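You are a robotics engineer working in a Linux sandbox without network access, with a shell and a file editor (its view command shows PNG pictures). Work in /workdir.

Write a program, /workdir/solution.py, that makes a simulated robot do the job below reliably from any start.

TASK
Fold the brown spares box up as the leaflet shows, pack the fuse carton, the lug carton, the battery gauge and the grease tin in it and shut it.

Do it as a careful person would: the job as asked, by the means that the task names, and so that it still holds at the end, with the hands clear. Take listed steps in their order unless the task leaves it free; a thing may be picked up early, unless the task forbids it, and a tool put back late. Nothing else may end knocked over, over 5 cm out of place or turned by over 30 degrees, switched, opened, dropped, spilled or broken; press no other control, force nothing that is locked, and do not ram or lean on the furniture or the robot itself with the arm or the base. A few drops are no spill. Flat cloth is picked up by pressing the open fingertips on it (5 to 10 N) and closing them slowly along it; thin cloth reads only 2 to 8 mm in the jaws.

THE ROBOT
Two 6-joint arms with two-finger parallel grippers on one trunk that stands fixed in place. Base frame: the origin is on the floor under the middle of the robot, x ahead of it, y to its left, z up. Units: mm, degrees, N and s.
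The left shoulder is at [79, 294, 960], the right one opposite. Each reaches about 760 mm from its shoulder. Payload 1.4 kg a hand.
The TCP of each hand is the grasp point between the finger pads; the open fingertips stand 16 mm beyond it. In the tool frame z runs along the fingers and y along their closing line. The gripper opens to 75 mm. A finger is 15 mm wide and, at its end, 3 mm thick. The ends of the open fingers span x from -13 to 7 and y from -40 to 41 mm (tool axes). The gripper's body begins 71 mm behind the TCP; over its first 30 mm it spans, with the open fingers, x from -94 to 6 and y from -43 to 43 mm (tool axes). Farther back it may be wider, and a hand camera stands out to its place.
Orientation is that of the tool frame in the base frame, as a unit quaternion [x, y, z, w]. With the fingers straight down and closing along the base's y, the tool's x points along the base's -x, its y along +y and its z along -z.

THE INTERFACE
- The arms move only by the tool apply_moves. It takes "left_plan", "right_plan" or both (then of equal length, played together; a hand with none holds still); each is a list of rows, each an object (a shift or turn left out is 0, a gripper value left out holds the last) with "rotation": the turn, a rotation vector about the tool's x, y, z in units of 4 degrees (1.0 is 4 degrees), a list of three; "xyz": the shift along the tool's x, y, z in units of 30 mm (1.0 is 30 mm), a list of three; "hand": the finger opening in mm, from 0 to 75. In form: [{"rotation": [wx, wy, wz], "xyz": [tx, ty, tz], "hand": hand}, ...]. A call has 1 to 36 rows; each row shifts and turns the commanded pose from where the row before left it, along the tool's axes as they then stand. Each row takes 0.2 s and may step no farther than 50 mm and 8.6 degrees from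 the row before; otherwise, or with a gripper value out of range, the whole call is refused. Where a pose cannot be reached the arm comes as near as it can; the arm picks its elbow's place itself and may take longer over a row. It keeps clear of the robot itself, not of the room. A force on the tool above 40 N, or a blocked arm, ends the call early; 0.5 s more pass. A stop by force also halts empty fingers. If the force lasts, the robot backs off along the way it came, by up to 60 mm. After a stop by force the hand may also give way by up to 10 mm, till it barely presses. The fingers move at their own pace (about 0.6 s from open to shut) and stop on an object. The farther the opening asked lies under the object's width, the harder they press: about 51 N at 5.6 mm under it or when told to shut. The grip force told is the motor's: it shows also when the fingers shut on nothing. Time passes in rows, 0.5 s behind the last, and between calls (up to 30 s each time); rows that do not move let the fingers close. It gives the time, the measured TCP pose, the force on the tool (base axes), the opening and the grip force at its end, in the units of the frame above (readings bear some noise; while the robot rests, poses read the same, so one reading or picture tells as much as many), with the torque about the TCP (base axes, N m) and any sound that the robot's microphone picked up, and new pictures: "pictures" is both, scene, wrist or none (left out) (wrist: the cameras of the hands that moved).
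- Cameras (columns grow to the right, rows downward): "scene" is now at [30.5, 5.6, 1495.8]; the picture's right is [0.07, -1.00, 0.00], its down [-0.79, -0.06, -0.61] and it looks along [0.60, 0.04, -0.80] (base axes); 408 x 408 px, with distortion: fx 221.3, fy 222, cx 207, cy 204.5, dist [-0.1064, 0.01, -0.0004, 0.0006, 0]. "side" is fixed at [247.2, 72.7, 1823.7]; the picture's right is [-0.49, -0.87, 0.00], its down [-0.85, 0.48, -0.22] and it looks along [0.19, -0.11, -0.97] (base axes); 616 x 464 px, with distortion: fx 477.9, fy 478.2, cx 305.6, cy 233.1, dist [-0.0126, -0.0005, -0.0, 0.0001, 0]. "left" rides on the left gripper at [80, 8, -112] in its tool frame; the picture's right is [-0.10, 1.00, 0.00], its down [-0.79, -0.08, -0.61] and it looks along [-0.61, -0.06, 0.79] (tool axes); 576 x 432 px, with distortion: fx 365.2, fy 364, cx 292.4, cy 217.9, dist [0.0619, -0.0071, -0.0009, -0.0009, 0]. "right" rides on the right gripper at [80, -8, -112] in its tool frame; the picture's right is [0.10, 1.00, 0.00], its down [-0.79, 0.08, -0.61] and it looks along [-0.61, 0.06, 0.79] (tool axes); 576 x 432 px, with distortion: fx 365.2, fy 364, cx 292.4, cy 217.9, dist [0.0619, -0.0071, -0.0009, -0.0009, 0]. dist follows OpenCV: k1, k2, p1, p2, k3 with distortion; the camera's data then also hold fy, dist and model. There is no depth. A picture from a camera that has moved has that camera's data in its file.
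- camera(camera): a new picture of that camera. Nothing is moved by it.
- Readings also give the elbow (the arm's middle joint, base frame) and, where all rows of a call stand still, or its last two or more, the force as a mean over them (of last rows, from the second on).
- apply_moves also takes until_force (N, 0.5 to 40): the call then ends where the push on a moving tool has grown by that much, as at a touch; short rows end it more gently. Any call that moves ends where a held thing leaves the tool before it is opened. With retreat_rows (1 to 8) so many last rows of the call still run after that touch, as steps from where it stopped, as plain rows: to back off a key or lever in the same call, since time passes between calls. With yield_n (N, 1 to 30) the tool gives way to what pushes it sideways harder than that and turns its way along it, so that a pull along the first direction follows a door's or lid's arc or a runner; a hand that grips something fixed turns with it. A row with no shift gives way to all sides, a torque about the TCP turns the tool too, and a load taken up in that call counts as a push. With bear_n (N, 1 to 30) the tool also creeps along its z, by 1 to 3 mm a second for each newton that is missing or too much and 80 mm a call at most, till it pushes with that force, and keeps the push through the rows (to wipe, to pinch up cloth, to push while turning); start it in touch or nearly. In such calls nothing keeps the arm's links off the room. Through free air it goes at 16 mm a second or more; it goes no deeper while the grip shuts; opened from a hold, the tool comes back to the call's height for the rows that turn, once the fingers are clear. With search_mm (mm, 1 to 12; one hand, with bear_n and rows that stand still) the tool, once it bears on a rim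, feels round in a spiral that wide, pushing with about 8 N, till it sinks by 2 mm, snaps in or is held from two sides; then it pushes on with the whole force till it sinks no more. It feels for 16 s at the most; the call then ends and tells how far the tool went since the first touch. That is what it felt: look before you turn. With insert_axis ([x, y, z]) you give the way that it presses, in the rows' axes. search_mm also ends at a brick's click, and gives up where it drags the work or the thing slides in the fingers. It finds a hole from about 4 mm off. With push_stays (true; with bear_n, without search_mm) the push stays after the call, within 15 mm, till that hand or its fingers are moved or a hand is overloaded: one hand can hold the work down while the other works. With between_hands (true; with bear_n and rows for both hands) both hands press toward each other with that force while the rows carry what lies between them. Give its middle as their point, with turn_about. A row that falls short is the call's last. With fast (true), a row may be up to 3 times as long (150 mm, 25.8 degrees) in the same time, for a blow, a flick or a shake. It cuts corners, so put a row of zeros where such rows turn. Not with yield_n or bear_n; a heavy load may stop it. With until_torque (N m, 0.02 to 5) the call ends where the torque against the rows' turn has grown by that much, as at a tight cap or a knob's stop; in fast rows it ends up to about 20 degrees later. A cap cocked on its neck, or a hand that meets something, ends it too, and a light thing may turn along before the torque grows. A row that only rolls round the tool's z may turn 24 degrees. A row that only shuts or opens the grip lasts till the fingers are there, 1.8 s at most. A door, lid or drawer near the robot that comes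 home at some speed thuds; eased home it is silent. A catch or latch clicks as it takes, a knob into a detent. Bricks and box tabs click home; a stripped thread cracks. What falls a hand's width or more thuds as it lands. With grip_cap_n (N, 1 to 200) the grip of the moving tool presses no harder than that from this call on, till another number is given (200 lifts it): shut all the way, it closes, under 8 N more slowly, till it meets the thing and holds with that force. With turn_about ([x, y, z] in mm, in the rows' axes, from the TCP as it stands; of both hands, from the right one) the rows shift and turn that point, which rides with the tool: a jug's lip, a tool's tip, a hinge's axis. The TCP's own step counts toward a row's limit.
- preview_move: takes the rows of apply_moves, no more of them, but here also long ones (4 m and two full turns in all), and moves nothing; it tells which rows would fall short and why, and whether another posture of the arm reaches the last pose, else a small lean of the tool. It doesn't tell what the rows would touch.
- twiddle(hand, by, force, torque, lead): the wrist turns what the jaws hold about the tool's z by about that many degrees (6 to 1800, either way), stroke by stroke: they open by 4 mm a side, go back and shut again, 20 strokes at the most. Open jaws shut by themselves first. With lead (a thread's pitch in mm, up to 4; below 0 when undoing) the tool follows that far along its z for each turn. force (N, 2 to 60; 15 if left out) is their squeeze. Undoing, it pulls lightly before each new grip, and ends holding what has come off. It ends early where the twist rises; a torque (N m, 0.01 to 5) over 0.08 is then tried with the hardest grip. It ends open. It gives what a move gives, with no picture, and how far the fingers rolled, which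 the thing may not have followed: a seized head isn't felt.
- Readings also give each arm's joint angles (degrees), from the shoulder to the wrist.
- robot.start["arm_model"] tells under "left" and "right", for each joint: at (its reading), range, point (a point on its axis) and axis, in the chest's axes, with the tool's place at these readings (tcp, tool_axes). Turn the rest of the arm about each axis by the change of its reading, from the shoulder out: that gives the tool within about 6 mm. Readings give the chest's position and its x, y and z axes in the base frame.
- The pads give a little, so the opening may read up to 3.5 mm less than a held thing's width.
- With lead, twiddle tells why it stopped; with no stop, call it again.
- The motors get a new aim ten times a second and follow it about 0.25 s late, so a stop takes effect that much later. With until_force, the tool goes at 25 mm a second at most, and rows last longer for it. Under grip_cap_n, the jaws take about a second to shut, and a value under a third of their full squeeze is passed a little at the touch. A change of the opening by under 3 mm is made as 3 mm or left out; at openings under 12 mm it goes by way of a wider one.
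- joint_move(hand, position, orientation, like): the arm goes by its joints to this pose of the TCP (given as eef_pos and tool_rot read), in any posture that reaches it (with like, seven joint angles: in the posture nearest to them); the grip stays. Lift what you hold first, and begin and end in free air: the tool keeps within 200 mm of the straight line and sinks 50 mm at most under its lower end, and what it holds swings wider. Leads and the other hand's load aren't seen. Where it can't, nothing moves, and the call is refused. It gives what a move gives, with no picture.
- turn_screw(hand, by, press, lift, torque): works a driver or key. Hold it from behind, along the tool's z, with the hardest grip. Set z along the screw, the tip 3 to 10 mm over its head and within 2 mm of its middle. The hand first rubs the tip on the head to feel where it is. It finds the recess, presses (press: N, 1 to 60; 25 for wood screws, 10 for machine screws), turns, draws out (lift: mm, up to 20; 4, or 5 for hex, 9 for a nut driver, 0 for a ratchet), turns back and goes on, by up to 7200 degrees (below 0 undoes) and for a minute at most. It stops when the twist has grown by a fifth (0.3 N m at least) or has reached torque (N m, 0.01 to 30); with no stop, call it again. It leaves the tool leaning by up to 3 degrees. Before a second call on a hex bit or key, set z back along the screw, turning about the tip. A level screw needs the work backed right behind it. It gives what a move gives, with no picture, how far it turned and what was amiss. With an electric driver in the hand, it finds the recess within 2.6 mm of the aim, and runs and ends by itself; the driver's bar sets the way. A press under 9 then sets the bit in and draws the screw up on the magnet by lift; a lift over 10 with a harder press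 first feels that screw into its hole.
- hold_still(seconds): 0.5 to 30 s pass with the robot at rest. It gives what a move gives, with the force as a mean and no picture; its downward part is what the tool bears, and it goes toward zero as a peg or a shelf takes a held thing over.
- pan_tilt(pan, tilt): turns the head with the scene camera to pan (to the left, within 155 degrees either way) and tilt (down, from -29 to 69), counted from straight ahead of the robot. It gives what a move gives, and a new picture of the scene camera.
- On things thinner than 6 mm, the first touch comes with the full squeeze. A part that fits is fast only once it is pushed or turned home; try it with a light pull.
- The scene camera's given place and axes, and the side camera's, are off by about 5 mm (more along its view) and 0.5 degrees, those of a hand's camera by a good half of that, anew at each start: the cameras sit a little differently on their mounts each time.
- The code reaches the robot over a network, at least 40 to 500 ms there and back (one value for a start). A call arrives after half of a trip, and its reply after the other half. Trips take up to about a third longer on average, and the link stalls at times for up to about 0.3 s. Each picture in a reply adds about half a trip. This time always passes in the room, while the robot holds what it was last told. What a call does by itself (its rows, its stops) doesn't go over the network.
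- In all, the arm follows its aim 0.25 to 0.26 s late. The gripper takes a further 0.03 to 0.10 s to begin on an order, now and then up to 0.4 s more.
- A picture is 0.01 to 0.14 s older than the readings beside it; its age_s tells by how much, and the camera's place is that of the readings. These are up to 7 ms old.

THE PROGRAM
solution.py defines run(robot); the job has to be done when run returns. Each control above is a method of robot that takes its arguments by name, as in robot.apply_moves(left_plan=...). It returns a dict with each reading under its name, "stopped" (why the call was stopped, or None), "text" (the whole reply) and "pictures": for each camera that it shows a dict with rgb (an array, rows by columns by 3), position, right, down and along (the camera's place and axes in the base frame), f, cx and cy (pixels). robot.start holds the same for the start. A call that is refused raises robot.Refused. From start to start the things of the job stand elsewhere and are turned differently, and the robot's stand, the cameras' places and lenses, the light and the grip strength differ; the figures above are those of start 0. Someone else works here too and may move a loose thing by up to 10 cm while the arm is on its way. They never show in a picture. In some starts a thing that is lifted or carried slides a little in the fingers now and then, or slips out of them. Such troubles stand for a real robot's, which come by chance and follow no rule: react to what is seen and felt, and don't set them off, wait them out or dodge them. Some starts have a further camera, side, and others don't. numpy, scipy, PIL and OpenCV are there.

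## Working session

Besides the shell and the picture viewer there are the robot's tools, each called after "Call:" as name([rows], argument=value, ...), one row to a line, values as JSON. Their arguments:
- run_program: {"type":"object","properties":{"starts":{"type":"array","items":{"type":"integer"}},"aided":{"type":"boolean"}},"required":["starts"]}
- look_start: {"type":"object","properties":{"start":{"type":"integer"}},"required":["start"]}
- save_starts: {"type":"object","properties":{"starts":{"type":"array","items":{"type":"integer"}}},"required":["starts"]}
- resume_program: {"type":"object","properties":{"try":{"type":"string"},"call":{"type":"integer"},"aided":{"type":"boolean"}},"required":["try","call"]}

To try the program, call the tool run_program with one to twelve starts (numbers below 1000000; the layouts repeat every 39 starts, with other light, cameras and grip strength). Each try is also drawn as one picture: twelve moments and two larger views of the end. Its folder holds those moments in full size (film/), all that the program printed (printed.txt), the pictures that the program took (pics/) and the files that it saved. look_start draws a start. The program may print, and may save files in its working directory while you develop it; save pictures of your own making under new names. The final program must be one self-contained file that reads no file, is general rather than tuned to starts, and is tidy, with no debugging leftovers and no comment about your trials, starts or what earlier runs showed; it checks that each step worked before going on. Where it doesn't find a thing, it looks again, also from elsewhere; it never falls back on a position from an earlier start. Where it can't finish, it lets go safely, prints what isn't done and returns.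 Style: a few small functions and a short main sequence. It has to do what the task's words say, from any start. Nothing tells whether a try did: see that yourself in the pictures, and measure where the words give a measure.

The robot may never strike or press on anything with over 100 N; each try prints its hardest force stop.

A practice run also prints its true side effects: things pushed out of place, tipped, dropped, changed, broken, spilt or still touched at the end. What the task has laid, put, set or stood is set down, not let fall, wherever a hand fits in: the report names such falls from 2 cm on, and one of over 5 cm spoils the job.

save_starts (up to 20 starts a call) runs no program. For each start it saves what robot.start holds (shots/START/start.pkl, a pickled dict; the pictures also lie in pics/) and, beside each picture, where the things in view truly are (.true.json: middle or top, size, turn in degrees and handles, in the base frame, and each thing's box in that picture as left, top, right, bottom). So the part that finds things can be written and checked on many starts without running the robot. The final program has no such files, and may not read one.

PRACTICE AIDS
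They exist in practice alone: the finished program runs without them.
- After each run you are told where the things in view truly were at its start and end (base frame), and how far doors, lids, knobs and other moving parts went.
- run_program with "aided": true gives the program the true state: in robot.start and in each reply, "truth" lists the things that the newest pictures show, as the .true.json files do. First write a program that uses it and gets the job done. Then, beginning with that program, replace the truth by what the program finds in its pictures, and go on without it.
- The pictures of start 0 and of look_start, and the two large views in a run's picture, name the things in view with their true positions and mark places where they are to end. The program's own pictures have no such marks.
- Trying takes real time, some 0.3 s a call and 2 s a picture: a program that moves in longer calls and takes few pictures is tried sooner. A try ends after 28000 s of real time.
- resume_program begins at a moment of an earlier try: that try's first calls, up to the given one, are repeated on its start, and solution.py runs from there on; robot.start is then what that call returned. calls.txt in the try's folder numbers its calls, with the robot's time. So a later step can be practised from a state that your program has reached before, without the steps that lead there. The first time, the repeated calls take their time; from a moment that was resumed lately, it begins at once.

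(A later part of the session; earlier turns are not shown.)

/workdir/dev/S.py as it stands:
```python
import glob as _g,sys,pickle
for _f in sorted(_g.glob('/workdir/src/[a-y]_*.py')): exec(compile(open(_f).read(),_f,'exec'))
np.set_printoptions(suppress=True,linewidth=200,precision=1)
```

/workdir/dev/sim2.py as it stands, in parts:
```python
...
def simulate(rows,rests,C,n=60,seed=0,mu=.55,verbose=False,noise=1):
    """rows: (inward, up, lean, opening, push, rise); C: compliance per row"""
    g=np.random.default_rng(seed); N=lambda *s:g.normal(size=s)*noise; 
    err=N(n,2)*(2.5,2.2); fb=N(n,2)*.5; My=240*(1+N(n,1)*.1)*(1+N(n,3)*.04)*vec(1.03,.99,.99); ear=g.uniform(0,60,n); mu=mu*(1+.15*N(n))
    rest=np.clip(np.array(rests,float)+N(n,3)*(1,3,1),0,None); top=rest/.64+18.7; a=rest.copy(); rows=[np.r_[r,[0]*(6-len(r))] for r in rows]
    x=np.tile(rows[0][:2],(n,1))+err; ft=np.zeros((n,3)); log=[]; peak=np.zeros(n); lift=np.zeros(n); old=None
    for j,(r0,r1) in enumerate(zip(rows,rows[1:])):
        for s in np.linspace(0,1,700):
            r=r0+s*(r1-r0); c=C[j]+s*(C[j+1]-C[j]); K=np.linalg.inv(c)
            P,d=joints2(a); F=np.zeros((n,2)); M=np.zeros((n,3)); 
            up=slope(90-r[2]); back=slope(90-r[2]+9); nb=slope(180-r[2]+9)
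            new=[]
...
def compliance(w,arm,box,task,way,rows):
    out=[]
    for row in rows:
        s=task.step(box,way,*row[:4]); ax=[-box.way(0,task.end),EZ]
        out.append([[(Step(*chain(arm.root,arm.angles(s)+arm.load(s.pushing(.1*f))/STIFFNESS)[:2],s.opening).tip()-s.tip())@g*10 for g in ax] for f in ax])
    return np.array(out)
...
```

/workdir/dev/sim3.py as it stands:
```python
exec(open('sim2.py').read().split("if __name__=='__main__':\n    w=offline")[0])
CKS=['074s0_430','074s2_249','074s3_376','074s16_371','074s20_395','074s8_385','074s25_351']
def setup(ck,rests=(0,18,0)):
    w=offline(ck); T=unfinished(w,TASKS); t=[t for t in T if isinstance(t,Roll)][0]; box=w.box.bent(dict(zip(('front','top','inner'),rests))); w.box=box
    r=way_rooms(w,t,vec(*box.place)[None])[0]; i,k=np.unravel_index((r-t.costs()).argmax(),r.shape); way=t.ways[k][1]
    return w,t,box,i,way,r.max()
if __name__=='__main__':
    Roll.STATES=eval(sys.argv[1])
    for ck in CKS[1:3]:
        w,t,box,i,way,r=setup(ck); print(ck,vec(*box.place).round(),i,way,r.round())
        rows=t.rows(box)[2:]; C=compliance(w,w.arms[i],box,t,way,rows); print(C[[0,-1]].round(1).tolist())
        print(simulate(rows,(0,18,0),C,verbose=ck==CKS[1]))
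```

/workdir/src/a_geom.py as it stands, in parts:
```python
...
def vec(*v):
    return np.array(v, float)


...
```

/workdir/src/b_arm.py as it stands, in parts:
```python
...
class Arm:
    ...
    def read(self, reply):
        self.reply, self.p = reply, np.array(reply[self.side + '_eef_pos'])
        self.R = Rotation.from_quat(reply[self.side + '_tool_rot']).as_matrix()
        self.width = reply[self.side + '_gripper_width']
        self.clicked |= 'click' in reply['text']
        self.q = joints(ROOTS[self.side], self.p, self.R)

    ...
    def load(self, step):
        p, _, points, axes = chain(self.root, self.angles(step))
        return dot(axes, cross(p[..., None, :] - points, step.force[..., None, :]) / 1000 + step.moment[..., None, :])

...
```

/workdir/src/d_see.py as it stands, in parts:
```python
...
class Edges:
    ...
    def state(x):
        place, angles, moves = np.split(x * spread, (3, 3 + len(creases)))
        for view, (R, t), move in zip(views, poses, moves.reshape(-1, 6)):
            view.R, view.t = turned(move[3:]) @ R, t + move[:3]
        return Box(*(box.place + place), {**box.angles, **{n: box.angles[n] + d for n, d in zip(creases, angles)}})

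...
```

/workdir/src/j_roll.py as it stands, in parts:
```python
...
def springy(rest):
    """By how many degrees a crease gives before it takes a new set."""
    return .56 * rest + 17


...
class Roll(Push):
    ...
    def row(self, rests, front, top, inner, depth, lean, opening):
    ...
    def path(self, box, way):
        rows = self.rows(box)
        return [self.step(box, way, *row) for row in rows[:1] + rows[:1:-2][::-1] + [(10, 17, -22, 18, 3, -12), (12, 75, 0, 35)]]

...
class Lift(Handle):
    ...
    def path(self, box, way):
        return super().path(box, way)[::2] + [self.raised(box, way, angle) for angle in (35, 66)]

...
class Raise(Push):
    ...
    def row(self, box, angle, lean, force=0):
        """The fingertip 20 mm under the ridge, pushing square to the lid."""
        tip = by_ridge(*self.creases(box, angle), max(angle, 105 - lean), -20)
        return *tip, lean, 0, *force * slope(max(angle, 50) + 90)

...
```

```bash
cd /workdir && for s in 0 3 8 25; do echo "== $s"; dev/q 076 $s 260 | sed -n '/rolling/,$p' | tail -n +2; done
```

```text
== 0
444 t1079 P right wing l [0 1] L1,2 w36>4 d-3>-5 [] {rw=4}
458 t1104 P right wing l [15 1] L1,3 w34>0 d-5>-5 [] {rw=4}
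472 t1129 P right wing l [-15 1] L1,2 w32>2 d-5>-5 [385,-10,8]
486 t1154 P right wing l [0 1] L1,2 w32>1 d-5>-5 []
500 t1179 P right wing l [15 1] L1,2 w36>0 d-3>-5 [rw=14] {rw=18}
514 t1205 P right wing l [-15 1] L1,3 w37>29 d-2>-5 [rw=33] {rw=38}
528 t1229 P flap l [0 1] L1,1 w39>34 d2>3 [385,-20,7 flap=16]
542 t1252 P flap l [-15 1] L0,1 w36>27 d0>3 [flap=38] {flap=34}
556 t1275 F right wing l [111 181 0 -1] L1,1 [397,-19,8 rw=92]
571 t1330 SLIDE l 1 [440 77 158.] L1,2? [452,100,158]
585 t1379 P left wing r [ 0 -1] L0,2 w35>0 d-3>-5 []
599 t1406 P left wing r [15 -1] L-1,2 w34>0 d-3>-5 []
613 t1432 P left wing r [-15 -1] L0,1 w38>0 d1>-5 [451,103,159 lw=3] {lw=6}
627 t1459 P left wing r [ 0 -1] L0,2 w38>7 d1>-5 [] {lw=6}
641 t1485 P left wing r [15 -1] L-1,2 w36>35 d1>0 [lw=19] {lw=23}
655 t1512 P left wing r [-15 -1] L-1,3 w36>29 d2>0 [lw=39]
669 t1538 F left wing r [-111 211 0 1] L-1,2 [459,97,160 lw=92]
684 t1593 SLIDE l 1 [385 80 190.] L-2,3 [386,90,-169]
696 t1634 raising the lid r [ 0 287 -30 1] [45 -0 3.] L-2,1 L1,0 [flap=46] {bw=16}
716 t1681 raising the back wall r [ 0 -1 0] [ -0 -10 3.] L0,0 L2,1 [iw=90 wt=89 bw=17 lid=5] {iw=99 wt=81 bw=43}
732 t1724 packing the fuse carton l [0 0] look_at [-3 3 -2.] 1.00 L0,0 held [-1 -0 -1.] 0.73 44.7 packed [1 2 0.] 0.99 [rbe=90 lbe=90 bw=38] {iw=99 wt=81}
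753 t1768 packing the lug carton l [ 0 -15] look_at [-7 5 0.] 0.81 L-1,1 held [-1 -2 1.] 0.58 47.7 packed [ 1 2 -0.] 0.83 [] {iw=99 wt=81}
773 t1806 packing the battery gauge r [270 -15] look_at [-6 -4 0.] 0.72 L0,0 held [-3 9 1.] 0.41 57.5 packed [ 3 -3 2.] 0.68 [] {iw=99 wt=81}
794 t1849 packing the grease tin r [180 0] look_at [-2 2 0.] 0.75 L-1,-1 held [-1 7 0.] 0.41 48.6 packed [3 0 0.] 0.62 [] {iw=99 wt=81}
815 t1894 shutting the lid r [ 0 -1 0] [ 48 -34 22.] L-2,1 L0,1 L0,4
 830 bw90 lid46 flap45 box [ 0 -4.] 1 A [40 83.] B [-100 128.] edge [-66 148.] 
 833 bw90 lid46 flap62 box [ 0 -4.] 1 A [39 83.] B [-78 75.] edge [-65 136.] [ 1 6 1 9 -0 4.]
 835 bw90 lid45 flap76 box [ 0 -4.] 1 A [39 83.] B [-74 68.] edge [-60 129.] [1 7 1 9 0 5.]
 837 bw90 lid44 flap85 box [ 0 -4.] 1 A [39 84.] B [-69 66.] edge [-55 126.] [1 2 2 9 1 6.]
 839 bw91 lid45 flap106 box [ 0 -5.] 1 A [39 84.] B [-55 63.] edge [-45 115.] [ 3 -5 0 9 1 6.]
 841 bw90 lid45 flap106 box [ 0 -5.] 1 A [39 83.] B [-55 63.] edge [-44 115.] [ 3 1 -3 8 0 5.]
 843 bw91 lid56 flap107 box [ 0 -5.] 1 A [33 76.] B [-59 62.] edge [-54 91.] [ 3 7 -3 10 17 5.]
 845 bw91 lid58 flap105 box [ 0 -5.] 1 A [31 75.] B [-61 61.] edge [-57 87.] [ 3 9 -2 9 16 6.]
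 847 bw90 lid60 flap102 box [ 0 -5.] 1 A [30 73.] B [-64 58.] edge [-60 83.] [ 3 13 1 8 15 7.]
 849 bw90 lid60 flap99 box [ 0 -5.] 1 A [30 73.] B [-66 58.] edge [-62 82.] [ 3 15 2 8 14 8.]
 851 bw90 lid61 flap98 box [ 0 -5.] 1 A [30 73.] B [-68 57.] edge [-63 81.] [ 2 18 2 7 14 9.]
 853 bw90 lid61 flap96 box [ 0 -5.] 1 A [30 73.] B [-69 58.] edge [-65 81.] [ 2 20 1 7 14 10.]
 856 bw91 lid84 flap51 box [ 0 -5.] 1 A [26 55.] B [-108 129.] edge [-94 36.] 
 857 bw91 lid84 flap51 box [ 0 -5.] 1 A [26 55.] B [-108 129.] edge [-94 36.] again: the flap did not go in [385,103,-169 bw=91 lid=49 flap=48] {iw=99 wt=81 bw=49}
866 t1971 shutting the lid r [ 0 -1 -15] [ 48 -20 22.] L-2,0 L0,-2 L5,31? again: the box is not where it was [384,136,-169 lbe=92 bw=66] {iw=99 wt=81 lbe=86 bw=55}
891 t2021 SLIDE l -1 [386 1 206.] L-1,2 [387,5,-155 bw=51] {iw=99 wt=81 lbe=87 ls=94}
903 t2057 shutting the lid r [ 0 -1 -15] [ 32 -34 22.] L0,1 L3,2 L8,40? again: the box is not where it was [376,42,-155 rbe=92 lbe=95] {e0,6,-0 iw=99 wt=81 rbe=87 lbe=87}
AssertionError
== 3
352 t906 P right wing l [0 1] L1,0 w38>35 d-2>-5 [371,69,-1 rw=18] {iw=99 wt=81 rw=22}
366 t932 P right wing l [ 0 -1] L3,-1 w36>31 d-1>-1 [rw=37] {iw=99 wt=81}
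380 t964 P left wing l [15 1] L1,0 w40>35 d5>1 [iw=93 lw=21] {iw=99 wt=81 lw=13}
394 t996 P left wing l [0 1] L1,1 w38>28 d4>-0 [lw=39] {iw=99 wt=81 lw=34}
408 t1029 P flap l [0 1] L1,1 w40>35 d0>-2 [flap=22] {iw=99 wt=81 flap=18}
422 t1053 P flap l [-15 1] L1,-1 w35>28 d-3>-3 [flap=40] {iw=99 wt=81 flap=33}
436 t1077 F right wing l [111 181 -30 1] L0,-1 [379,73,-2 wt=86 rw=91] {iw=99 wt=81 flap=34}
453 t1142 F left back ear l [-124 104 60 -1] [ 60 -100 3.] L0,-1 L2,1 [352,67,-14 rbe=73 lbe=61] {e4,-2,-1 iw=99 wt=81 rbe=87 lbe=58 flap=34}
476 t1221 F left back ear l [-123 108 75 -1] [ 60 -100 3.] L1,-1 L0,-1 [342,63,-20 lbe=80] {e4,-2,0 iw=99 wt=81 rbe=87 flap=34}
497 t1286 SLIDE l 1 [408 157 160.] L2,0 [406,157,161 rs=92] {iw=99 wt=81 rbe=86 flap=34}
510 t1337 F left wing r [-111 211 0 1] L-1,2 [416,153,160 lw=92] {iw=99 wt=81 rbe=86}
525 t1393 SLIDE l 1 [353 160 190.] L-2,1 [364,169,-168] {iw=99 wt=81 rbe=84}
537 t1436 raising the lid r [ 0 287 -45 1] [0 0 3.] L-2,0 L-3,0 [rbe=76 rs=89 flap=42] {iw=99 wt=81 rbe=84 bw=12 lid=13 flap=50}
557 t1486 raising the back wall r [ 0 -1 -15] [ -0 -10 3.] L0,-3? L2,-3 [365,166,-167 rbe=81 lid=28 flap=48] {iw=99 wt=81 bw=7 flap=55}
574 t1530 raising the back wall r [25 -1 0] [ -0 -10 3.] L0,-1 L0,-1? [rbe=90 lbe=88 lid=37] {iw=99 wt=81 rbe=84 lbe=78}
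591 t1571 raising the back wall r [ 25 -1 -15] [ 40 -22 3.] L-2,-3 L-2,-3? [bw=5 lid=41] {iw=99 wt=81 rbe=84 lbe=78 lid=50 rw=96}
AssertionError
== 8
375 t1070 P flap l [15 1] L0,3 w36>35 d-3>1 [333,99,7 iw=96 flap=17]
389 t1095 P flap l [15 1] L0,2 w36>30 d-0>1 [flap=37] {flap=33}
403 t1120 SLIDE l 1 [424 -3 6.] L1,2 [425,-8,6 fw=89] {rs=94}
415 t1174 P right wing l [0 1] L1,1 w37>35 d-2>-1 [rw=24]
429 t1202 P right wing l [15 1] L1,1 w34>29 d-0>1 [rw=42] {rw=35}
443 t1231 P left wing l [ 0 -1] L1,0 w40>34 d3>0 [424,-9,4 lw=18] {lw=15}
457 t1260 P left wing l [15 1] L0,0 w36>29 d1>-0 [lw=37]
473 t1298 F right wing l [111 211 0 -1] L1,2 [430,-7,4 rw=91]
488 t1355 SLIDE r 1 [367 124 -95.] L0,-1 [361,123,-94]
500 t1414 F left wing l [-111 211 30 -1] L2,0 [365,134,-92 rfe=90 lw=93] {lw=104}
515 t1472 SLIDE l 1 [350 81 -17.] L0,2 [345,79,-17] {lw=104}
527 t1525 raising the lid l [ 0 287 0 -1] [0 0 3.] L1,1 L0,1 [346,82,-17 lbe=87 bw=18 flap=47] {bw=11 lid=8 lw=103}
547 t1577 SLIDE l 1 [328 87 -2.] L2,0 [319,88,-2] {bw=11 lid=8 lw=103}
559 t1630 raising the back wall l [0 1 0] [ -0 -10 3.] L1,0 L-1,1 [lbe=90 bw=40 lid=8] {lw=103}
575 t1676 packing the fuse carton l [180 0] look_at [-5 1 2.] 1.00 L3,-1 held [-1 -4 -1.] 0.69 44.5 packed [-1 3 -0.] 0.99 [] {lw=103}
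596 t1725 packing the lug carton l [180 0] look_at [-4 -1 -3.] 0.99 L3,-1 held [0 2 0.] 0.71 47.8 packed [-2 1 0.] 1.00 [] {lw=103}
617 t1776 packing the battery gauge r [ 90 -15] look_at [-1 -3 0.] 0.90 L2,3 held [ 1 10 -1.] 0.37 57.6 L8,0 held [ 3 13 -2.] 0.51 57.6 L6,4 held [ 0 13 -1.] 0.52 57.6 again: the battery gauge does not go into the box [314,95,-6 rbe=86 lbe=86 bw=37]
646 t1835 packing the grease tin r [ 0 -30] look_at [-7 -3 0.] 0.64 L1,3 held [1 8 0.] 0.33 48.5 L2,2 held [1 8 0.] 0.36 48.5 L0,2 held [2 7 0.] 0.36 48.5 again: the grease tin does not go into the box [bw=32] {rbe=91 lw=103}
676 t1898 shutting the lid l [0 1 0] [ 48 -20 22.] L0,1 L0,14 L-1,45? again: the box is not where it was [313,63,-5 rbe=90 lbe=90 bw=44] {e1,5,0 lid=3 flap=52 lw=103}
702 t1956 shutting the lid l [0 1 0] [ 48 -20 22.] L1,2 L0,4 L1,3
 717 bw90 lid57 flap41 box [-1 -3.] 0 A [26 83.] B [-111 121.] edge [-83 122.] 
 720 bw90 lid55 flap61 box [-1 -3.] 1 A [26 83.] B [-90 74.] edge [-78 112.] [ 2 10 3 3 1 1.]
 722 bw90 lid55 flap66 box [-1 -3.] 1 A [26 83.] B [-87 74.] edge [-76 109.] [2 7 2 2 1 3.]
 724 bw90 lid56 flap76 box [-1 -3.] 1 A [25 83.] B [-80 76.] edge [-72 103.] [3 0 1 2 1 4.]
 726 bw90 lid58 flap97 box [-1 -3.] 1 A [24 82.] B [-67 70.] edge [-62 89.] [ 2 -8 -2 1 -1 5.]
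 728 bw90 lid59 flap101 box [ 0 -2.] 2 A [23 81.] B [-64 67.] edge [-60 86.] [ 1 -5 -4 1 -2 5.]
 730 bw89 lid62 flap106 box [ 1 -0.] 4 A [23 79.] B [-60 61.] edge [-57 80.] [-2 -4 -2 2 -3 5.]
 732 bw90 lid92 flap87 box [ 1 -0.] 4 A [16 49.] B [-47 65.] edge [-67 3.] [ 3 -15 -6 4 -10 5.]
 735 bw90 lid93 flap86 box [ 1 -0.] 4 A [18 49.] B [-115 119.] edge [-67 4.] 
 737 bw90 lid92 flap87 box [ 1 -0.] 4 A [16 47.] B [-115 119.] edge [-67 3.] [315,64,-1 wt=85 bw=88 lid=95 flap=87] {flap=81 lw=103}
 end[315,64,-1 iw=95 wt=85 fw=90 rfe=90 lfe=90 rbe=90 lbe=90 rs=90 ls=90 bw=88 lid=95 flap=87 rw=91 lw=93]
== 25
463 t1208 P right wing l [0 1] L3,1 w38>13 d-0>-4 [rw=15] {iw=99}
477 t1234 P right wing l [15 1] L3,1 w37>31 d1>-2 [rw=35] {iw=99}
491 t1260 P flap l [0 1] L2,1 w41>35 d3>2 [flap=22] {iw=99}
505 t1282 P flap l [15 1] L2,0 w35>29 d-0>1 [403,-29,9 flap=40] {iw=99}
519 t1306 F right wing l [111 181 0 -1] L3,0 [408,-26,9 rw=92] {iw=99}
534 t1361 SLIDE l 1 [458 26 158.] L3,0 [447,28,158 rs=91]
547 t1411 P left wing r [ 0 -1] L-2,1 w38>36 d-1>-1 [lw=19] {lw=22}
561 t1436 P left wing r [15 -1] L-1,1 w36>29 d-0>-2 [lw=39]
575 t1461 F left wing r [-111 181 0 1] L-2,1 [453,23,159 lw=91]
590 t1516 raising the lid r [-30 287 -45 1] [45 55 3.] L-1,1 L0,0 [lbe=87 bw=19 flap=47]
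610 t1569 raising the back wall r [ 0 -1 0] [ 0 -10 3.] L-3,1? L-1,2 [rbe=87 lbe=90 bw=39 lid=7] {lid=2}
627 t1614 packing the fuse carton l [ 0 -30] look_at [-3 -0 -7.] 0.76 L-3,0 held [-14 -9 4.] 0.43 44.6 packed [ 2 -15 0.] 0.69 [rbe=90]
648 t1666 packing the lug carton l [0 0] look_at [ 0 0 -2.] 1.00 L-3,0 held [-3 -7 -1.] 0.67 47.6 packed [ 3 -2 -0.] 1.00 []
669 t1709 packing the battery gauge r [270 -15] look_at [-1 -1 -0.] 0.75 L-1,1 held [-5 4 -1.] 0.51 57.6 packed [2 5 0.] 0.66 []
690 t1755 packing the grease tin r [180 0] look_at [-0 1 0.] 0.84 L-1,-1 held [0 4 0.] 0.59 48.4 packed [3 4 0.] 0.58 []
712 t1806 shutting the lid r [ 0 -1 15] [ 48 -34 22.] L-1,0 L-1,2 L1,-1
 727 bw90 lid61 flap37 box [-1 1.] 0 A [19 82.] B [-113 126.] edge [-88 112.] 
 730 bw90 lid61 flap54 box [-1 1.] 0 A [19 82.] B [-90 74.] edge [-85 101.] [-3 7 3 2 -0 3.]
 732 bw90 lid61 flap55 box [-1 1.] 0 A [19 82.] B [-90 75.] edge [-85 101.] [-3 7 1 2 -0 4.]
 734 bw90 lid61 flap78 box [-1 -0.] 0 A [19 82.] B [-79 64.] edge [-75 89.] [-3 3 5 2 -0 5.]
 736 bw90 lid59 flap103 box [ 1 -1.] 1 A [20 83.] B [-63 59.] edge [-59 84.] [-5 -7 4 2 1 6.]
 738 bw90 lid59 flap104 box [ 1 -1.] 1 A [19 84.] B [-62 60.] edge [-58 84.] [-5 -1 -1 1 2 5.]
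 740 bw90 lid85 flap94 box [ 1 -1.] 1 A [12 55.] B [-34 71.] edge [-67 21.] [ -4 -29 -12 3 -3 5.]
 743 bw90 lid85 flap94 box [ 1 -1.] 1 A [12 55.] B [-114 123.] edge [-67 21.] 
 745 bw90 lid85 flap94 box [ 1 -1.] 1 A [12 54.] B [-114 124.] edge [-67 21.] [453,25,161 bw=87 lid=85 flap=90] {lid=91 flap=110}
 end[453,25,161 iw=94 wt=85 fw=89 rfe=90 lfe=90 rbe=90 lbe=90 rs=90 ls=90 bw=87 lid=85 flap=90 rw=92 lw=91]
```

```bash
cd /workdir && dev/q 076 3 200 | sed -n '1,/rolling/p'; ls runs/076_start20/pics | wc -l; ls runs/076_start20/pics | sed -n '150,200p' | tr '\n' ' '; grep -n '^4[789][0-9]\|^50[0-9]' runs/076_start20/calls.txt | cut -c1-100 | head -40; cat dev/mont.py | head -30
```

```text
 cal l 0.63 cal r 0.65 frame [1.2 6.7 0.3] edge 202.0 [395,60,11]
66 t161 ASIDE grease tin [ 416 -448 0.] look_at [4 2 0.] 0.85 []
82 t204 TOW l [388 112 743.] [-27 -17 0.] L0,1 [372,45,11]
92 t224 P right side l [-24 1] L1,2 w50>29 d2>-1 [] {rs=15}
106 t251 P right side l [-24 1] L0,2 w44>35 d-0>-2 [rs=17] {rs=32}
120 t279 P right side l [-24 1] L0,1 w31>2 d1>-3 [rs=36] {rs=61}
134 t305 P left side l [24 -1] L0,-2 w48>44 d1>-0 [rs=59] {ls=23}
148 t334 P left side l [24 -1] L0,0 w42>36 d1>0 [ls=22] {ls=39}
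162 t362 F right side l [118 0 15 -1] L1,1 [379,43,11 rbe=-25] {rfe=-25 rs=91 ls=39}
177 t401 SLIDE l -1 [533 -83 56.] L1,-1 [537,-89,57 rs=89 ls=50] {rfe=-25}
189 t450 F left side l [-118 30 -30 1] L0,-2 [542,-88,57 lfe=-21 lbe=-22 ls=88] {rfe=-25}
204 t494 F left front ear r [-123 -116 -105 1] [ 60 170 3.] L0,0 L-3,4 [lfe=84 ls=85] {rfe=-25 lfe=102}
226 t568 SLIDE l -1 [369 69 -3.] L-1,-2 [365,63,-3 ls=89] {rfe=-25 lfe=101}
239 t618 F right front ear r [ 123 -108 75 1] [-60 170 3.] L0,0 L1,-1 [rfe=-24] {rfe=86 lfe=101}
261 t688 F right back ear l [123 105 -65 -1] [ -60 -100 3.] L0,1 L1,-1 [rfe=85 rbe=84] {lfe=101 rbe=87}
283 t760 P top l [24 -1] L2,0 w60>35 d8>6 [] {wt=4 lfe=101}
297 t790 P top l [24 -1] L1,-2 w59>43 d7>5 [wt=4] {wt=12 lfe=101}
311 t820 P top l [24 -1] L1,-2 w58>47 d8>5 [368,69,-3 wt=12] {wt=19 lfe=101}
325 t850 rolling the front wall over r [ 0 -1 -15] [-25 45 3.] L1,-1 L0,-3 <9,4|52,37,7> <8,0|90,44,10> <5,-2|90,92,12> <9,-5|90,98,39> *click [iw=39 wt=98 fw=90 rfe=91 lfe=91] {iw=99 wt=81}
368
214_left.png 223_scene.json 223_scene.png 224_left.json 224_left.png 225_right.json 225_right.png 227_right.json 227_right.png 237_scene.json 237_scene.png 238_left.json 238_left.png 239_right.json 239_right.png 241_right.json 241_right.png 251_scene.json 251_scene.png 252_left.json 252_left.png 253_right.json 253_right.png 255_right.json 255_right.png 267_scene.json 267_scene.png 268_left.json 268_left.png 269_right.json 269_right.png 271_right.json 271_right.png 275_left.json 275_left.png 291_scene.json 291_scene.png 292_left.json 292_left.png 293_right.json 293_right.png 295_left.json 295_left.png 304_scene.json 304_scene.png 305_left.json 305_left.png 306_right.json 306_right.png 308_right.json 308_right.png 470:470 1371.6 s apply_moves
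471:471 1371.9 s camera
472:472 1372.5 s camera
473:473 1373.1 s camera
474:474 1378.2 s apply_moves
475:475 1378.5 s camera
476:476 1380.8 s apply_moves
477:477 1383.5 s apply_moves
478:478 1388.4 s apply_moves
479:479 1388.8 s camera
480:480 1390.9 s apply_moves
481:481 1396.7 s apply_moves
482:482 1397.1 s camera
483:483 1400.5 s apply_moves
484:484 1400.8 s camera
485:485 1403.5 s apply_moves
486:486 1403.8 s camera
487:487 1406.9 s apply_moves
488:488 1407.2 s camera
489:489 1411.2 s apply_moves
490:490 1415.8 s apply_moves
491:491 1417.7 s apply_moves
492:492 1419.5 s apply_moves
493:493 1422.6 s apply_moves
494:494 1424.9 s apply_moves
495:495 1429.5 s apply_moves
496:496 1431.4 s apply_moves
497:497 1433.2 s apply_moves
498:498 1436.3 s apply_moves
499:499 1438.5 s apply_moves
500:500 1443.2 s apply_moves
501:501 1445.0 s apply_moves
502:502 1446.9 s apply_moves
503:503 1450.0 s apply_moves
504:504 1452.8 s apply_moves
505:505 1455.7 s apply_moves
506:506 1460.3 s apply_moves
507:507 1463.6 s apply_moves
508:508 1467.7 s apply_moves
509:509 1468.0 s camera
import sys,glob,cv2,numpy as np,os
# mont.py run cam first last step cols [y0 y1 x0 x1] [scale]
a=sys.argv[1:]
run=sorted(glob.glob('/workdir/runs/*'))[-1] if a[0]=='-' else glob.glob(f'/workdir/runs/{a[0]}*')[0]
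fs=sorted(glob.glob(f'{run}/pics/*_{a[1]}.png'))
fs=[fs[int(i)] for i in a[2].split(',')] if ',' in a[2] else fs[slice(*[int(x) if x else None for x in a[2].split(':')])]
cols=int(a[3]); ims=[]
for f in fs:
    im=cv2.imread(f)
    if len(a)>7: im=im[int(a[4]):int(a[5]),int(a[6]):int(a[7])]
    sc=float(a[-1]) if len(a) in (5,9) else 1
    im=cv2.resize(im,None,fx=sc,fy=sc,interpolation=cv2.INTER_CUBIC if sc>1 else cv2.INTER_AREA); cv2.putText(im,os.path.basename(f)[:-4],(2,12),0,.45,(0,255,255),1); ims.append(im)
h=max(i.shape[0] for i in ims);w=max(i.shape[1] for i in ims)
ims=[cv2.copyMakeBorder(i,0,h-i.shape[0],0,w-i.shape[1],0) for i in ims]
while len(ims)%cols: ims.append(ims[0]*0)
cv2.imwrite('/tmp/m.png',np.vstack([np.hstack(ims[i:i+cols]) for i in range(0,len(ims),cols)]))
```

```bash
cd /workdir && cat > dev/mm.py <<'EOF'
import sys,glob,cv2,numpy as np,os
# mm.py run first last cams cols [scale]  : pictures whose call number lies in the range
a=sys.argv[1:]; run=glob.glob(f'/workdir/runs/{a[0]}')[0]; fs=sorted(glob.glob(f'{run}/pics/*.png'),key=lambda f:int(os.path.basename(f).split('_')[0]))
fs=[f for f in fs if int(a[1])<=int(os.path.basename(f).split('_')[0])<=int(a[2]) and any(c in os.path.basename(f) for c in a[3].split(','))]
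cols=int(a[4]); sc=float(a[5]) if len(a)>5 else 1; ims=[]
for f in fs:
    im=cv2.imread(f)
    if len(a)>9 and ('scene' in f or 'side' in f): im=cv2.resize(im[int(a[6]):int(a[7]),int(a[8]):int(a[9])],None,fx=2.2,fy=2.2,interpolation=cv2.INTER_CUBIC)
    im=cv2.resize(im,None,fx=sc,fy=sc,interpolation=cv2.INTER_CUBIC if sc>1 else cv2.INTER_AREA); cv2.putText(im,os.path.basename(f)[:-4],(2,12),0,.45,(0,255,255),1); ims.append(im)
h=max(i.shape[0] for i in ims);w=max(i.shape[1] for i in ims)
ims=[cv2.copyMakeBorder(i,0,h-i.shape[0],0,w-i.shape[1],0) for i in ims]
while len(ims)%cols: ims.append(ims[0]*0)
cv2.imwrite('/tmp/m.png',np.vstack([np.hstack(ims[i:i+cols]) for i in range(0,len(ims),cols)])); print([os.path.basename(f) for f in fs])
EOF
ls runs/076_start20/pics | grep png | sort -n | awk -F_ '$1>520 && $1<640' | tr '\n' ' '; ls runs/076_start20/pics | grep png | sort -n | tail -3; tail -1 runs/076_start20/calls.txt
```

```text
522_side.png 524_side.png 526_side.png 528_side.png 550_scene.png 551_left.png 552_right.png 554_right.png 558_left.png 561_side.png 563_side.png 565_side.png 587_scene.png 588_left.png 589_right.png 591_right.png 603_scene.png 604_left.png 605_right.png 607_left.png 613_scene.png 614_left.png 615_right.png 617_right.png 621_left.png 634_scene.png 635_left.png 636_right.png 634_scene.png
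635_left.png
636_right.png
594 1735.5 s camera
```

```bash
cd /workdir && python3 dev/mm.py 076_start20 505 530 side,left,right 4 .8 150 360 130 400
```

```text
['512_left.png', '513_right.png', '515_right.png', '519_left.png', '522_side.png', '524_side.png', '526_side.png', '528_side.png']
```

View /tmp/m.png

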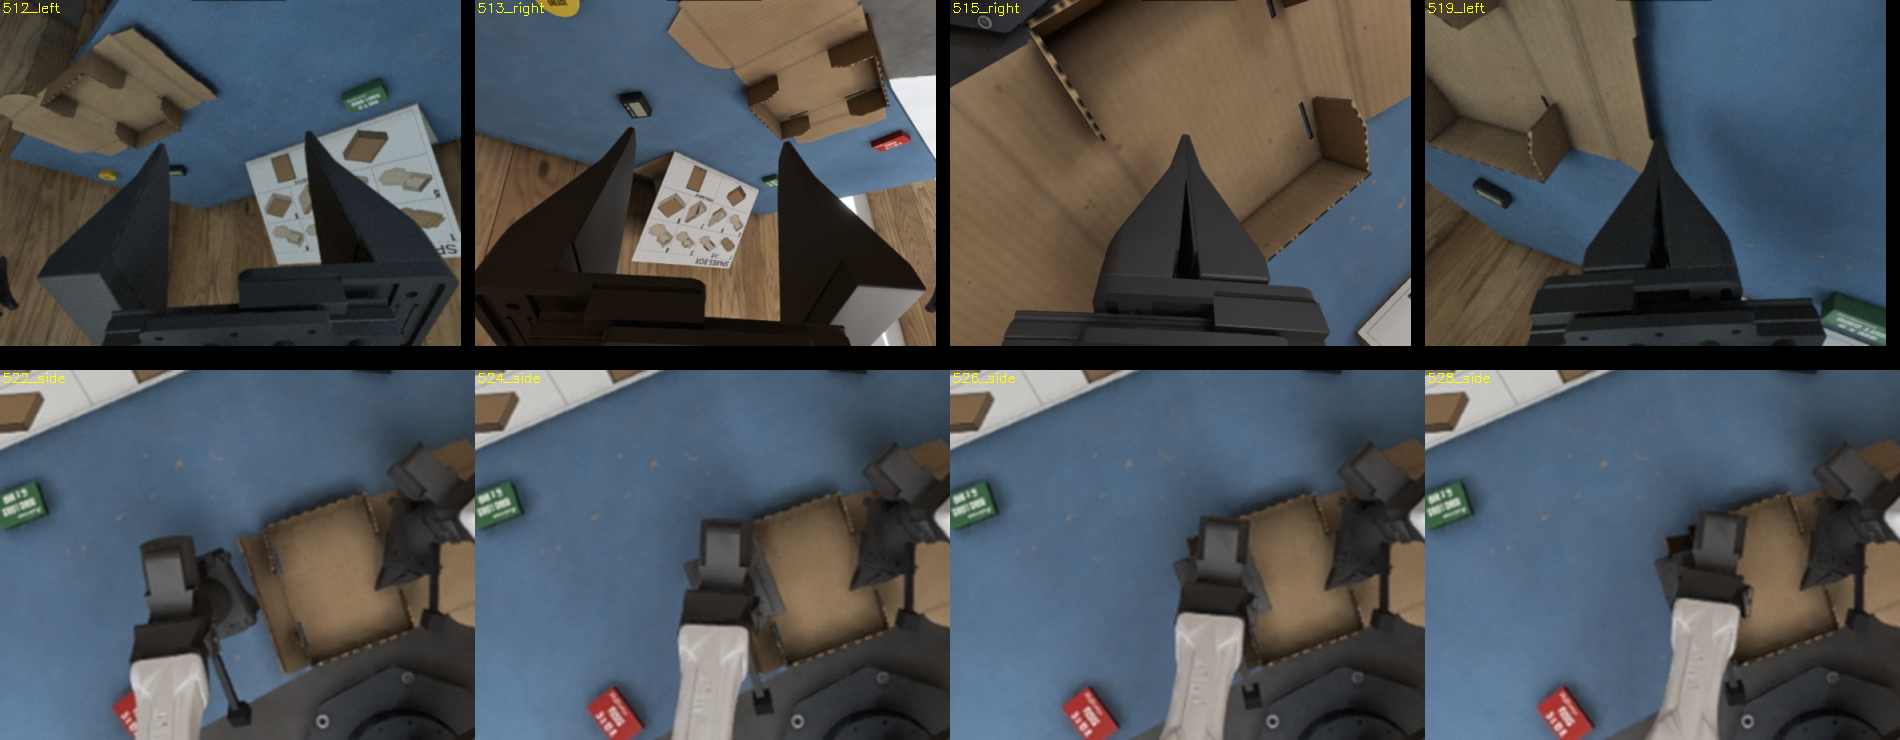

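```bash
cd /workdir/dev && sed -i 's/ear=g.uniform(0,60,n)/ear=g.uniform(-25,30,n)/' sim2.py && cat > x.py <<'EOF'
exec(open('sim3.py').read().split("if __name__=='__main__':\n    Roll")[0])
import types
S=[setup(ck,(0,17,0)) for ck in ('074s2_249','074s3_376','074s20_395')]
src=open('../src/j_roll.py').read()
def variant(k,depths,verbose=False,lean=(25,25,22,18,14),tops=(0,0,0,0,0)):
    def rows(self, box):
        rests=vec(0,17,0); loaded=rests+springy(rests)*k*vec(.4,1,.8)
        inward, up = self.row(rests, *np.maximum(rests, (0, 10, 0)), 17, lean[0], 0)[:2]
        ST=[(s[0],t,s[2],d,l,s[5]) for s,d,l,t in zip(self.STATES,depths,list(lean)+[s[4] for s in self.STATES[5:]],list(tops)+[s[1] for s in self.STATES[5:]])]
        return [(inward - 18, up, lean[0]), (inward, up, lean[0], 0, .7)] + [self.row(rests, *np.maximum(state[:3], loaded), *state[3:]) for state in ST]
    out=[]
    for j,(w,t,box,i,way,r) in enumerate(S):
        R=rows(t,box); C=compliance(w,w.arms[i],box,t,way,R); out.append(simulate(R,(0,17,0),C,verbose=verbose and j==0)[0])
    print(k,depths,lean,tops,np.round(out,2)*100)
if __name__=='__main__':
    variant(.49,(17,17,16,15,14,13,13,13,13,12,11),True)
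    variant(.62,(18,19,19,18,17,16,15,15,15,14,12),True)
    variant(.55,(19,21,21,20,18,16,15,15,15,14,12),tops=(0,0,34,35,37))
    variant(.55,(21,23,22,20,18,17,16,16,16,15,13),lean=(35,32,25,18,14),tops=(0,0,34,35,37))
EOF
OMP_NUM_THREADS=1 python3 x.py
```

```text
[-97.4   4.   25.    0.    0.7   0. ] front [-0.  0.  2.] t+i [13. 18. 23.] depth [ 1.  5. 10.]
[-81.1  33.8  25.    0.    1.5   1.6] front [ 7.  9. 12.] t+i [29. 33. 40.] depth [ 5. 10. 15.]
[-61.8  57.   25.    0.    0.9   3.4] front [17. 20. 23.] t+i [41. 44. 49.] depth [ 6. 10. 14.]
[-36.9  75.4  22.   10.    2.9   1.8] front [30. 38. 43.] t+i [44. 48. 54.] depth [ 6. 11. 15.]
[-9.1 84.5 18.  30.   3.3  0.8] front [49. 60. 66.] t+i [43. 48. 57.] depth [ 6. 11. 15.]
[14.6 84.7 14.  44.   3.4  0. ] front [69. 77. 85.] t+i [41. 47. 57.] depth [ 5. 10. 14.]
[29.1 77.7 12.  48.   1.1 -6.7] front [74. 86. 90.] t+i [47. 57. 70.] depth [ 7. 14. 19.]
[35.5 68.9 10.  48.   0.8 -6.3] front [72. 90. 91.] t+i [56. 65. 89.] depth [ 7. 14. 20.]
[39.5 58.  10.  48.   0.8 -5.9] front [72. 90. 91.] t+i [ 74.  80. 104.] depth [ 7. 13. 20.]
[39.4 47.   8.  48.   0.5 -6. ] front [72. 90. 91.] t+i [ 88.  96. 118.] depth [ 7. 13. 20.]
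[36.7 35.8  4.  44.   0.2 -6.3] front [68. 90. 91.] t+i [105. 112. 135.] depth [ 5. 12. 18.]
[31.9 26.4 -2.  44.   0.3 -7.3] front [59. 90. 90.] t+i [113. 126. 145.] depth [ 0.  7. 20.]
0.49 (17, 17, 16, 15, 14, 13, 13, 13, 13, 12, 11) (25, 25, 22, 18, 14) (0, 0, 0, 0, 0) [87. 83. 85.]
[-97.4   4.   25.    0.    0.7   0. ] front [-0.  0.  2.] t+i [13. 18. 23.] depth [ 1.  5. 10.]
[-77.2  35.8  25.    0.    3.    0.6] front [ 7.  9. 11.] t+i [33. 38. 45.] depth [ 6. 11. 17.]
[-56.9  56.8  25.    0.    2.3   1.8] front [17. 20. 24.] t+i [47. 50. 55.] depth [ 8. 13. 17.]
[-33.8  72.8  22.   10.    4.4  -1. ] front [27. 36. 42.] t+i [49. 54. 58.] depth [ 9. 14. 18.]
[-7.1 81.  18.  30.   3.7 -2.3] front [43. 57. 65.] t+i [50. 55. 65.] depth [10. 15. 19.]
[15.7 80.6 14.  44.   2.9 -3. ] front [63. 75. 84.] t+i [48. 54. 67.] depth [10. 15. 19.]
[26.7 75.9 12.  48.   1.1 -7.4] front [68. 84. 90.] t+i [50. 57. 77.] depth [13. 17. 22.]
[33.7 68.2 10.  48.   0.8 -6.7] front [68. 90. 91.] t+i [58. 63. 92.] depth [12. 17. 23.]
[37.5 57.8 10.  48.   0.8 -6.2] front [68. 90. 91.] t+i [ 73.  79. 107.] depth [12. 16. 23.]
[37.4 47.4  8.  48.   0.5 -6.3] front [67. 90. 91.] t+i [ 88.  95. 121.] depth [11. 16. 22.]
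[35.  36.7  4.  44.   0.2 -6.6] front [59. 90. 91.] t+i [104. 111. 139.] depth [ 4. 15. 19.]
[31.2 27.1 -2.  44.   0.3 -7.5] front [52. 90. 90.] t+i [114. 125. 148.] depth [ 1.  8. 19.]
0.62 (18, 19, 19, 18, 17, 16, 15, 15, 15, 14, 12) (25, 25, 22, 18, 14) (0, 0, 0, 0, 0) [82. 78. 85.]
0.55 (19, 21, 21, 20, 18, 16, 15, 15, 15, 14, 12) (25, 25, 22, 18, 14) (0, 0, 34, 35, 37) [62. 52. 73.]
0.55 (21, 23, 22, 20, 18, 17, 16, 16, 16, 15, 13) (35, 32, 25, 18, 14) (0, 0, 34, 35, 37) [88. 65. 90.]
```

```bash
cd /workdir && cat > dev/ps.py <<'EOF'
import re,sys,glob,subprocess,pickle,numpy as np
# pinch statistics: name, rest before, w after squeeze, w after roll, d, rest after (from next truth/estimate)
import os
exec(open('/workdir/dev/S.py').read()) if False else None
K={'right side':('side',1),'left side':('side',-1),'right wing':('wing',1),'left wing':('wing',-1),'flap':'flap','top':'top'}
for run in sys.argv[1:]:
  for d in sorted(glob.glob('/workdir/runs/%s_start*'%run)):
    T=open(d+'/printed.txt').read(); looks=sorted(glob.glob(d+'/look_*.pkl')); out={}
    for m in re.finditer(r'\n(\d+) t\d+ DO lifting the ([a-z ]+) ([lr]) \[(.*?)\].*? w(\d+)>(\d+) d(-?\d+)>(-?\d+)',T):
        n=int(m[1]); name=K[m[2]]
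        def at(k,step):
            fs=[f for f in looks if (int(f[-8:-4])>k if step>0 else int(f[-8:-4])<=k)][::step]
            for f in fs:
                x=pickle.load(open(f,'rb'))
                if x['kind']=='survey': return x['found'][1][name]
            return np.nan
        a,b=at(n,-1),at(n+3,1)
        out.setdefault(m[2][0]+m[2].split()[-1][0]+':'+m[3],[]).append('%d(w%s>%s d%s)%d'%(a,m[5],m[6],m[7],b))
    print(os.path.basename(d)[:3],d.split('start')[1],' | '.join(k+' '+' '.join(v) for k,v in out.items()))
EOF
python3 dev/ps.py 076 074
```

```text
076 0 ls:l 0(w35>0 d-5)-1 -1(w43>0 d-2)0 0(w37>12 d-5)0 0(w40>39 d-5)13 13(w44>37 d-2)33 33(w20>2 d1)64 | rs:r 0(w40>0 d-4)-1 -1(w44>43 d-1)16 16(w43>35 d1)35 | tt:r 0(w58>41 d4)7 7(w57>48 d5)12 12(w56>46 d5)19 | rw:l 0(w36>4 d-3)4 4(w34>0 d-5)4 4(w32>2 d-5)2 2(w32>1 d-5)1 1(w36>0 d-3)17 17(w37>29 d-2)37 | ff:l 0(w39>34 d2)16 16(w36>27 d0)34 | lw:r 0(w35>0 d-3)2 2(w34>0 d-3)2 2(w38>0 d1)6 6(w38>7 d1)6 6(w36>35 d1)22 22(w36>29 d2)39
076 12 ls:r 0(w41>37 d-4)14 14(w44>32 d-0)29 29(w6>4 d-3)59 | rs:r 0(w40>0 d-5)-1 -1(w41>0 d-3)0 0(w38>7 d-5)0 0(w39>10 d-5)0 0(w41>0 d-3)14 14(w41>34 d-3)36 | tt:r 0(w59>31 d5)7 7(w58>48 d5)12 12(w58>46 d6)20 | rw:l 0(w35>33 d-2)21 21(w36>28 d1)34 | lw:l 0(w38>34 d1)14 14(w36>28 d1)34 | ff:l 0(w38>35 d0)17 17(w36>26 d1)37
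076 16 rs:r 0(w39>9 d-5)0 0(w40>10 d-5)0 0(w40>10 d-4)10 10(w42>39 d-2)26 26(w37>35 d-3)27 27(w22>4 d-3)61 | ls:l 0(w40>40 d-4)17 17(w44>35 d1)37 | tt:l 0(w59>43 d7)10 10(w58>48 d7)19 | lw:r 0(w35>34 d-4)15 15(w36>30 d-0)30 30(w17>3 d-1)56 | ff:r 0(w40>34 d3)19 19(w36>25 d1)34 | rw:l 0(w36>35 d-1)18 18(w36>27 d1)38
076 2 rs:l 0(w44>42 d-3)16 16(w44>39 d-0)33 33(w23>4 d-2)57 | ls:l 0(w42>41 d-3)14 14(w43>32 d1)28 28(w39>34 d2)33 33(w23>2 d-0)63 | tt:l 0(w60>24 d7)11 11(w58>48 d7)18 | lw:r 0(w38>35 d-0)21 21(w36>29 d-0)33 | ff:r 0(w41>35 d2)13 13(w37>28 d0)33 | rw:r 0(w45>0 d6)4 4(w42>36 d3)23 23(w34>26 d-0)50
076 20 ls:r 0(w46>13 d0)6 6(w45>42 d0)25 25(w27>3 d4)72 | rs:r 0(w48>43 d0)16 16(w44>36 d-0)36 | tt:l 0(w58>0 d3)0 0(w59>0 d5)2 2(w58>23 d4)2 2(w58>41 d4)2 2(w58>27 d4)2 2(w59>42 d5)5 5(w58>48 d5)15
076 25 ls:l 0(w49>43 d-1)17 17(w43>38 d-1)29 29(w31>3 d-3)54 | rs:l 0(w48>43 d1)15 15(w44>37 d-0)36 | tt:r 0(w59>33 d6)8 8(w59>48 d8)14 14(w56>46 d6)20 | rw:l 0(w38>13 d-0)17 17(w37>31 d1)35 | ff:l 0(w41>35 d3)22 22(w35>29 d-0)40 | lw:r 0(w38>36 d-1)22 22(w36>29 d-0)38
076 3 rs:l 0(w50>29 d2)14 14(w44>35 d-0)32 32(w31>2 d1)60 | ls:l 0(w48>44 d1)22 22(w42>36 d1)39 | tt:l 0(w60>35 d8)4 4(w59>43 d7)12 12(w58>47 d8)19 | rw:l 0(w38>35 d-2)22 22(w36>31 d-1)34 | lw:l 0(w40>35 d5)13 13(w38>28 d4)34 | ff:l 0(w40>35 d0)18 18(w35>28 d-3)33
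076 8 rs:r 0(w47>43 d1)16 16(w43>37 d0)36 | ls:l 0(w44>43 d-3)17 17(w43>38 d-0)37 | tt:l 0(w60>31 d6)1 1(w62>41 d6)8 8(w58>43 d5)12 12(w58>45 d5)19 | ff:l 0(w36>35 d-3)16 16(w36>30 d-0)33 | rw:l 0(w37>35 d-2)23 23(w34>29 d-0)35 | lw:l 0(w40>34 d3)14 14(w36>29 d1)35
074 0 ls:l 0(w38>0 d-5)-1 -1(w44>16 d-1)13 13(w44>33 d0)37 | rs:r 0(w40>0 d-5)0 0(w42>0 d-2)0 0(w41>2 d-4)0 0(w41>11 d-4)0 0(w39>0 d-5)0 0(w45>43 d1)16 16(w44>34 d1)36 | tt:l 0(w59>22 d6)6 6(w58>48 d6)12 12(w57>47 d6)22
074 16 rs:r 0(w40>11 d-4)0 0(w41>0 d-5)10 10(w45>42 d1)24 24(w36>30 d-3)64 | ls:l 0(w43>43 d-2)17 17(w43>37 d1)36 | tt:l 0(w60>44 d7)9 9(w58>48 d5)18
074 2 rs:l 0(w47>32 d-0)15 15(w44>38 d-1)33 33(w20>4 d-1)59 | ls:l 0(w42>11 d-3)0 0(w44>41 d-1)15 15(w44>31 d1)35 | tt:l 0(w59>24 d9)9 9(w58>46 d9)16
074 20 ls:r 0(w46>40 d1)17 17(w44>36 d1)36 | rs:r 0(w54>1 d5)2 2(w49>18 d1)1 1(w48>43 d-1)15 15(w43>38 d-2)37 | tt:l 0(w57>37 d6)5 5(w59>47 d8)9 9(w57>47 d8)18
074 25 ls:r 0(w45>43 d-1)15 15(w44>37 d-0)35 | rs:l 0(w48>43 d1)24 24(w41>35 d0)41 | tt:r 0(w60>33 d8)11 11(w58>47 d8)16 5(w38>3 d14)12 12(w38>7 d14)12 12(w43>10 d15)12 12(w43>10 d14)12
074 3 rs:l 0(w48>42 d0)15 15(w44>32 d-0)32 32(w8>2 d0)64 | ls:l 0(w47>43 d0)18 18(w44>37 d1)36 | tt:l 0(w60>34 d8)12 12(w58>47 d7)15
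074 6 ls:r 0(w47>42 d-1)15 15(w44>38 d-2)35 | rs:r 0(w42>0 d-4)-1 -1(w44>42 d0)14 14(w44>34 d-1)33 33(w27>2 d2)61 | tt:r 0(w58>29 d5)3 3(w58>45 d5)9 9(w55>46 d2)16 | rw:l 0(w36>19 d-2)4 4(w38>35 d0)24 24(w32>26 d-1)40 | lw:l 0(w39>14 d2)3 3(w38>35 d-0)17 17(w36>29 d0)34 | ff:r 0(w35>16 d-5)3 3(w36>35 d-3)24 24(w33>28 d-3)43
074 8 rs:r 0(w44>44 d-1)16 16(w44>37 d0)35 | ls:l 0(w49>42 d6)16 16(w44>36 d3)34 34(w27>3 d2)58 | tt:l 0(w61>25 d6)2 2(w60>41 d6)3 3(w60>34 d4)4 4(w60>30 d5)4 4(w60>41 d5)10 10(w50>47 d-3)16
```

```bash
cd /workdir && ls runs/076_start8/pics | grep png | sort -n | awk -F_ '$1>640 && $1<735' | tr '\n' ' '; ls runs/076_start8/film; grep -n '^6[1-7][0-9] ' runs/076_start8/calls.txt | cut -d: -f2 | tr '\n' ';' | sed 's/apply_moves/m/g; s/camera/c/g'
```

```text
647_left.png 648_left.png 655_left.png 657_scene.png 658_left.png 659_right.png 661_right.png 667_right.png 668_right.png 672_right.png 673_right.png 677_right.png 678_right.png 686_scene.png 687_left.png 688_right.png 690_right.png 697_right.png 698_right.png 702_right.png 703_right.png 707_right.png 708_right.png 716_scene.png 717_left.png 718_right.png 720_right.png 724_left.png 732_right.png 733_scene.png 00_0s.png
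01_110s.png
02_207s.png
03_419s.png
04_667s.png
05_907s.png
06_1095s.png
07_1298s.png
08_1525s.png
09_1725s.png
10_1898s.png
11_2039s.png
610 1766.3 s m;611 1768.9 s m;612 1770.2 s m;613 1770.5 s c;614 1775.7 s m;615 1775.9 s c;616 1776.3 s c;617 1776.7 s c;618 1781.1 s m;619 1781.3 s c;620 1783.5 s m;621 1785.8 s m;622 1789.4 s m;623 1792.2 s m;624 1799.3 s m;625 1799.6 s c;626 1800.1 s c;627 1802.4 s m;628 1805.2 s m;629 1807.7 s m;630 1808.0 s c;631 1808.5 s c;632 1810.8 s m;633 1813.6 s m;634 1816.1 s m;635 1816.3 s c;636 1816.8 s c;637 1819.2 s m;638 1821.9 s m;639 1824.5 s m;640 1826.0 s m;641 1827.8 s m;642 1829.3 s m;643 1835.3 s m;644 1835.5 s c;645 1835.9 s c;646 1836.3 s c;647 1841.9 s m;648 1842.2 s c;649 1844.4 s m;650 1846.8 s m;651 1850.5 s m;652 1853.3 s m;653 1861.3 s m;654 1862.3 s m;655 1862.5 s c;656 1863.0 s c;657 1865.3 s m;658 1868.0 s m;659 1870.6 s m;660 1870.9 s c;661 1871.3 s c;662 1873.6 s m;663 1876.4 s m;664 1878.9 s m;665 1879.2 s c;666 1879.6 s c;667 1882.0 s m;668 1884.7 s m;669 1887.3 s m;670 1888.8 s m;671 1890.6 s m;672 1892.2 s m;673 1898.1 s m;674 1898.4 s c;675 1898.8 s c;676 1899.1 s c;677 1905.1 s m;678 1905.3 s c;679 1907.5 s m;
```

```bash
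cd /workdir && python3 dev/mm.py 076_start8 655 708 left,right,scene 5 .66 100 330 100 380
```

```text
['655_left.png', '657_scene.png', '658_left.png', '659_right.png', '661_right.png', '667_right.png', '668_right.png', '672_right.png', '673_right.png', '677_right.png', '678_right.png', '686_scene.png', '687_left.png', '688_right.png', '690_right.png', '697_right.png', '698_right.png', '702_right.png', '703_right.png', '707_right.png', '708_right.png']
```

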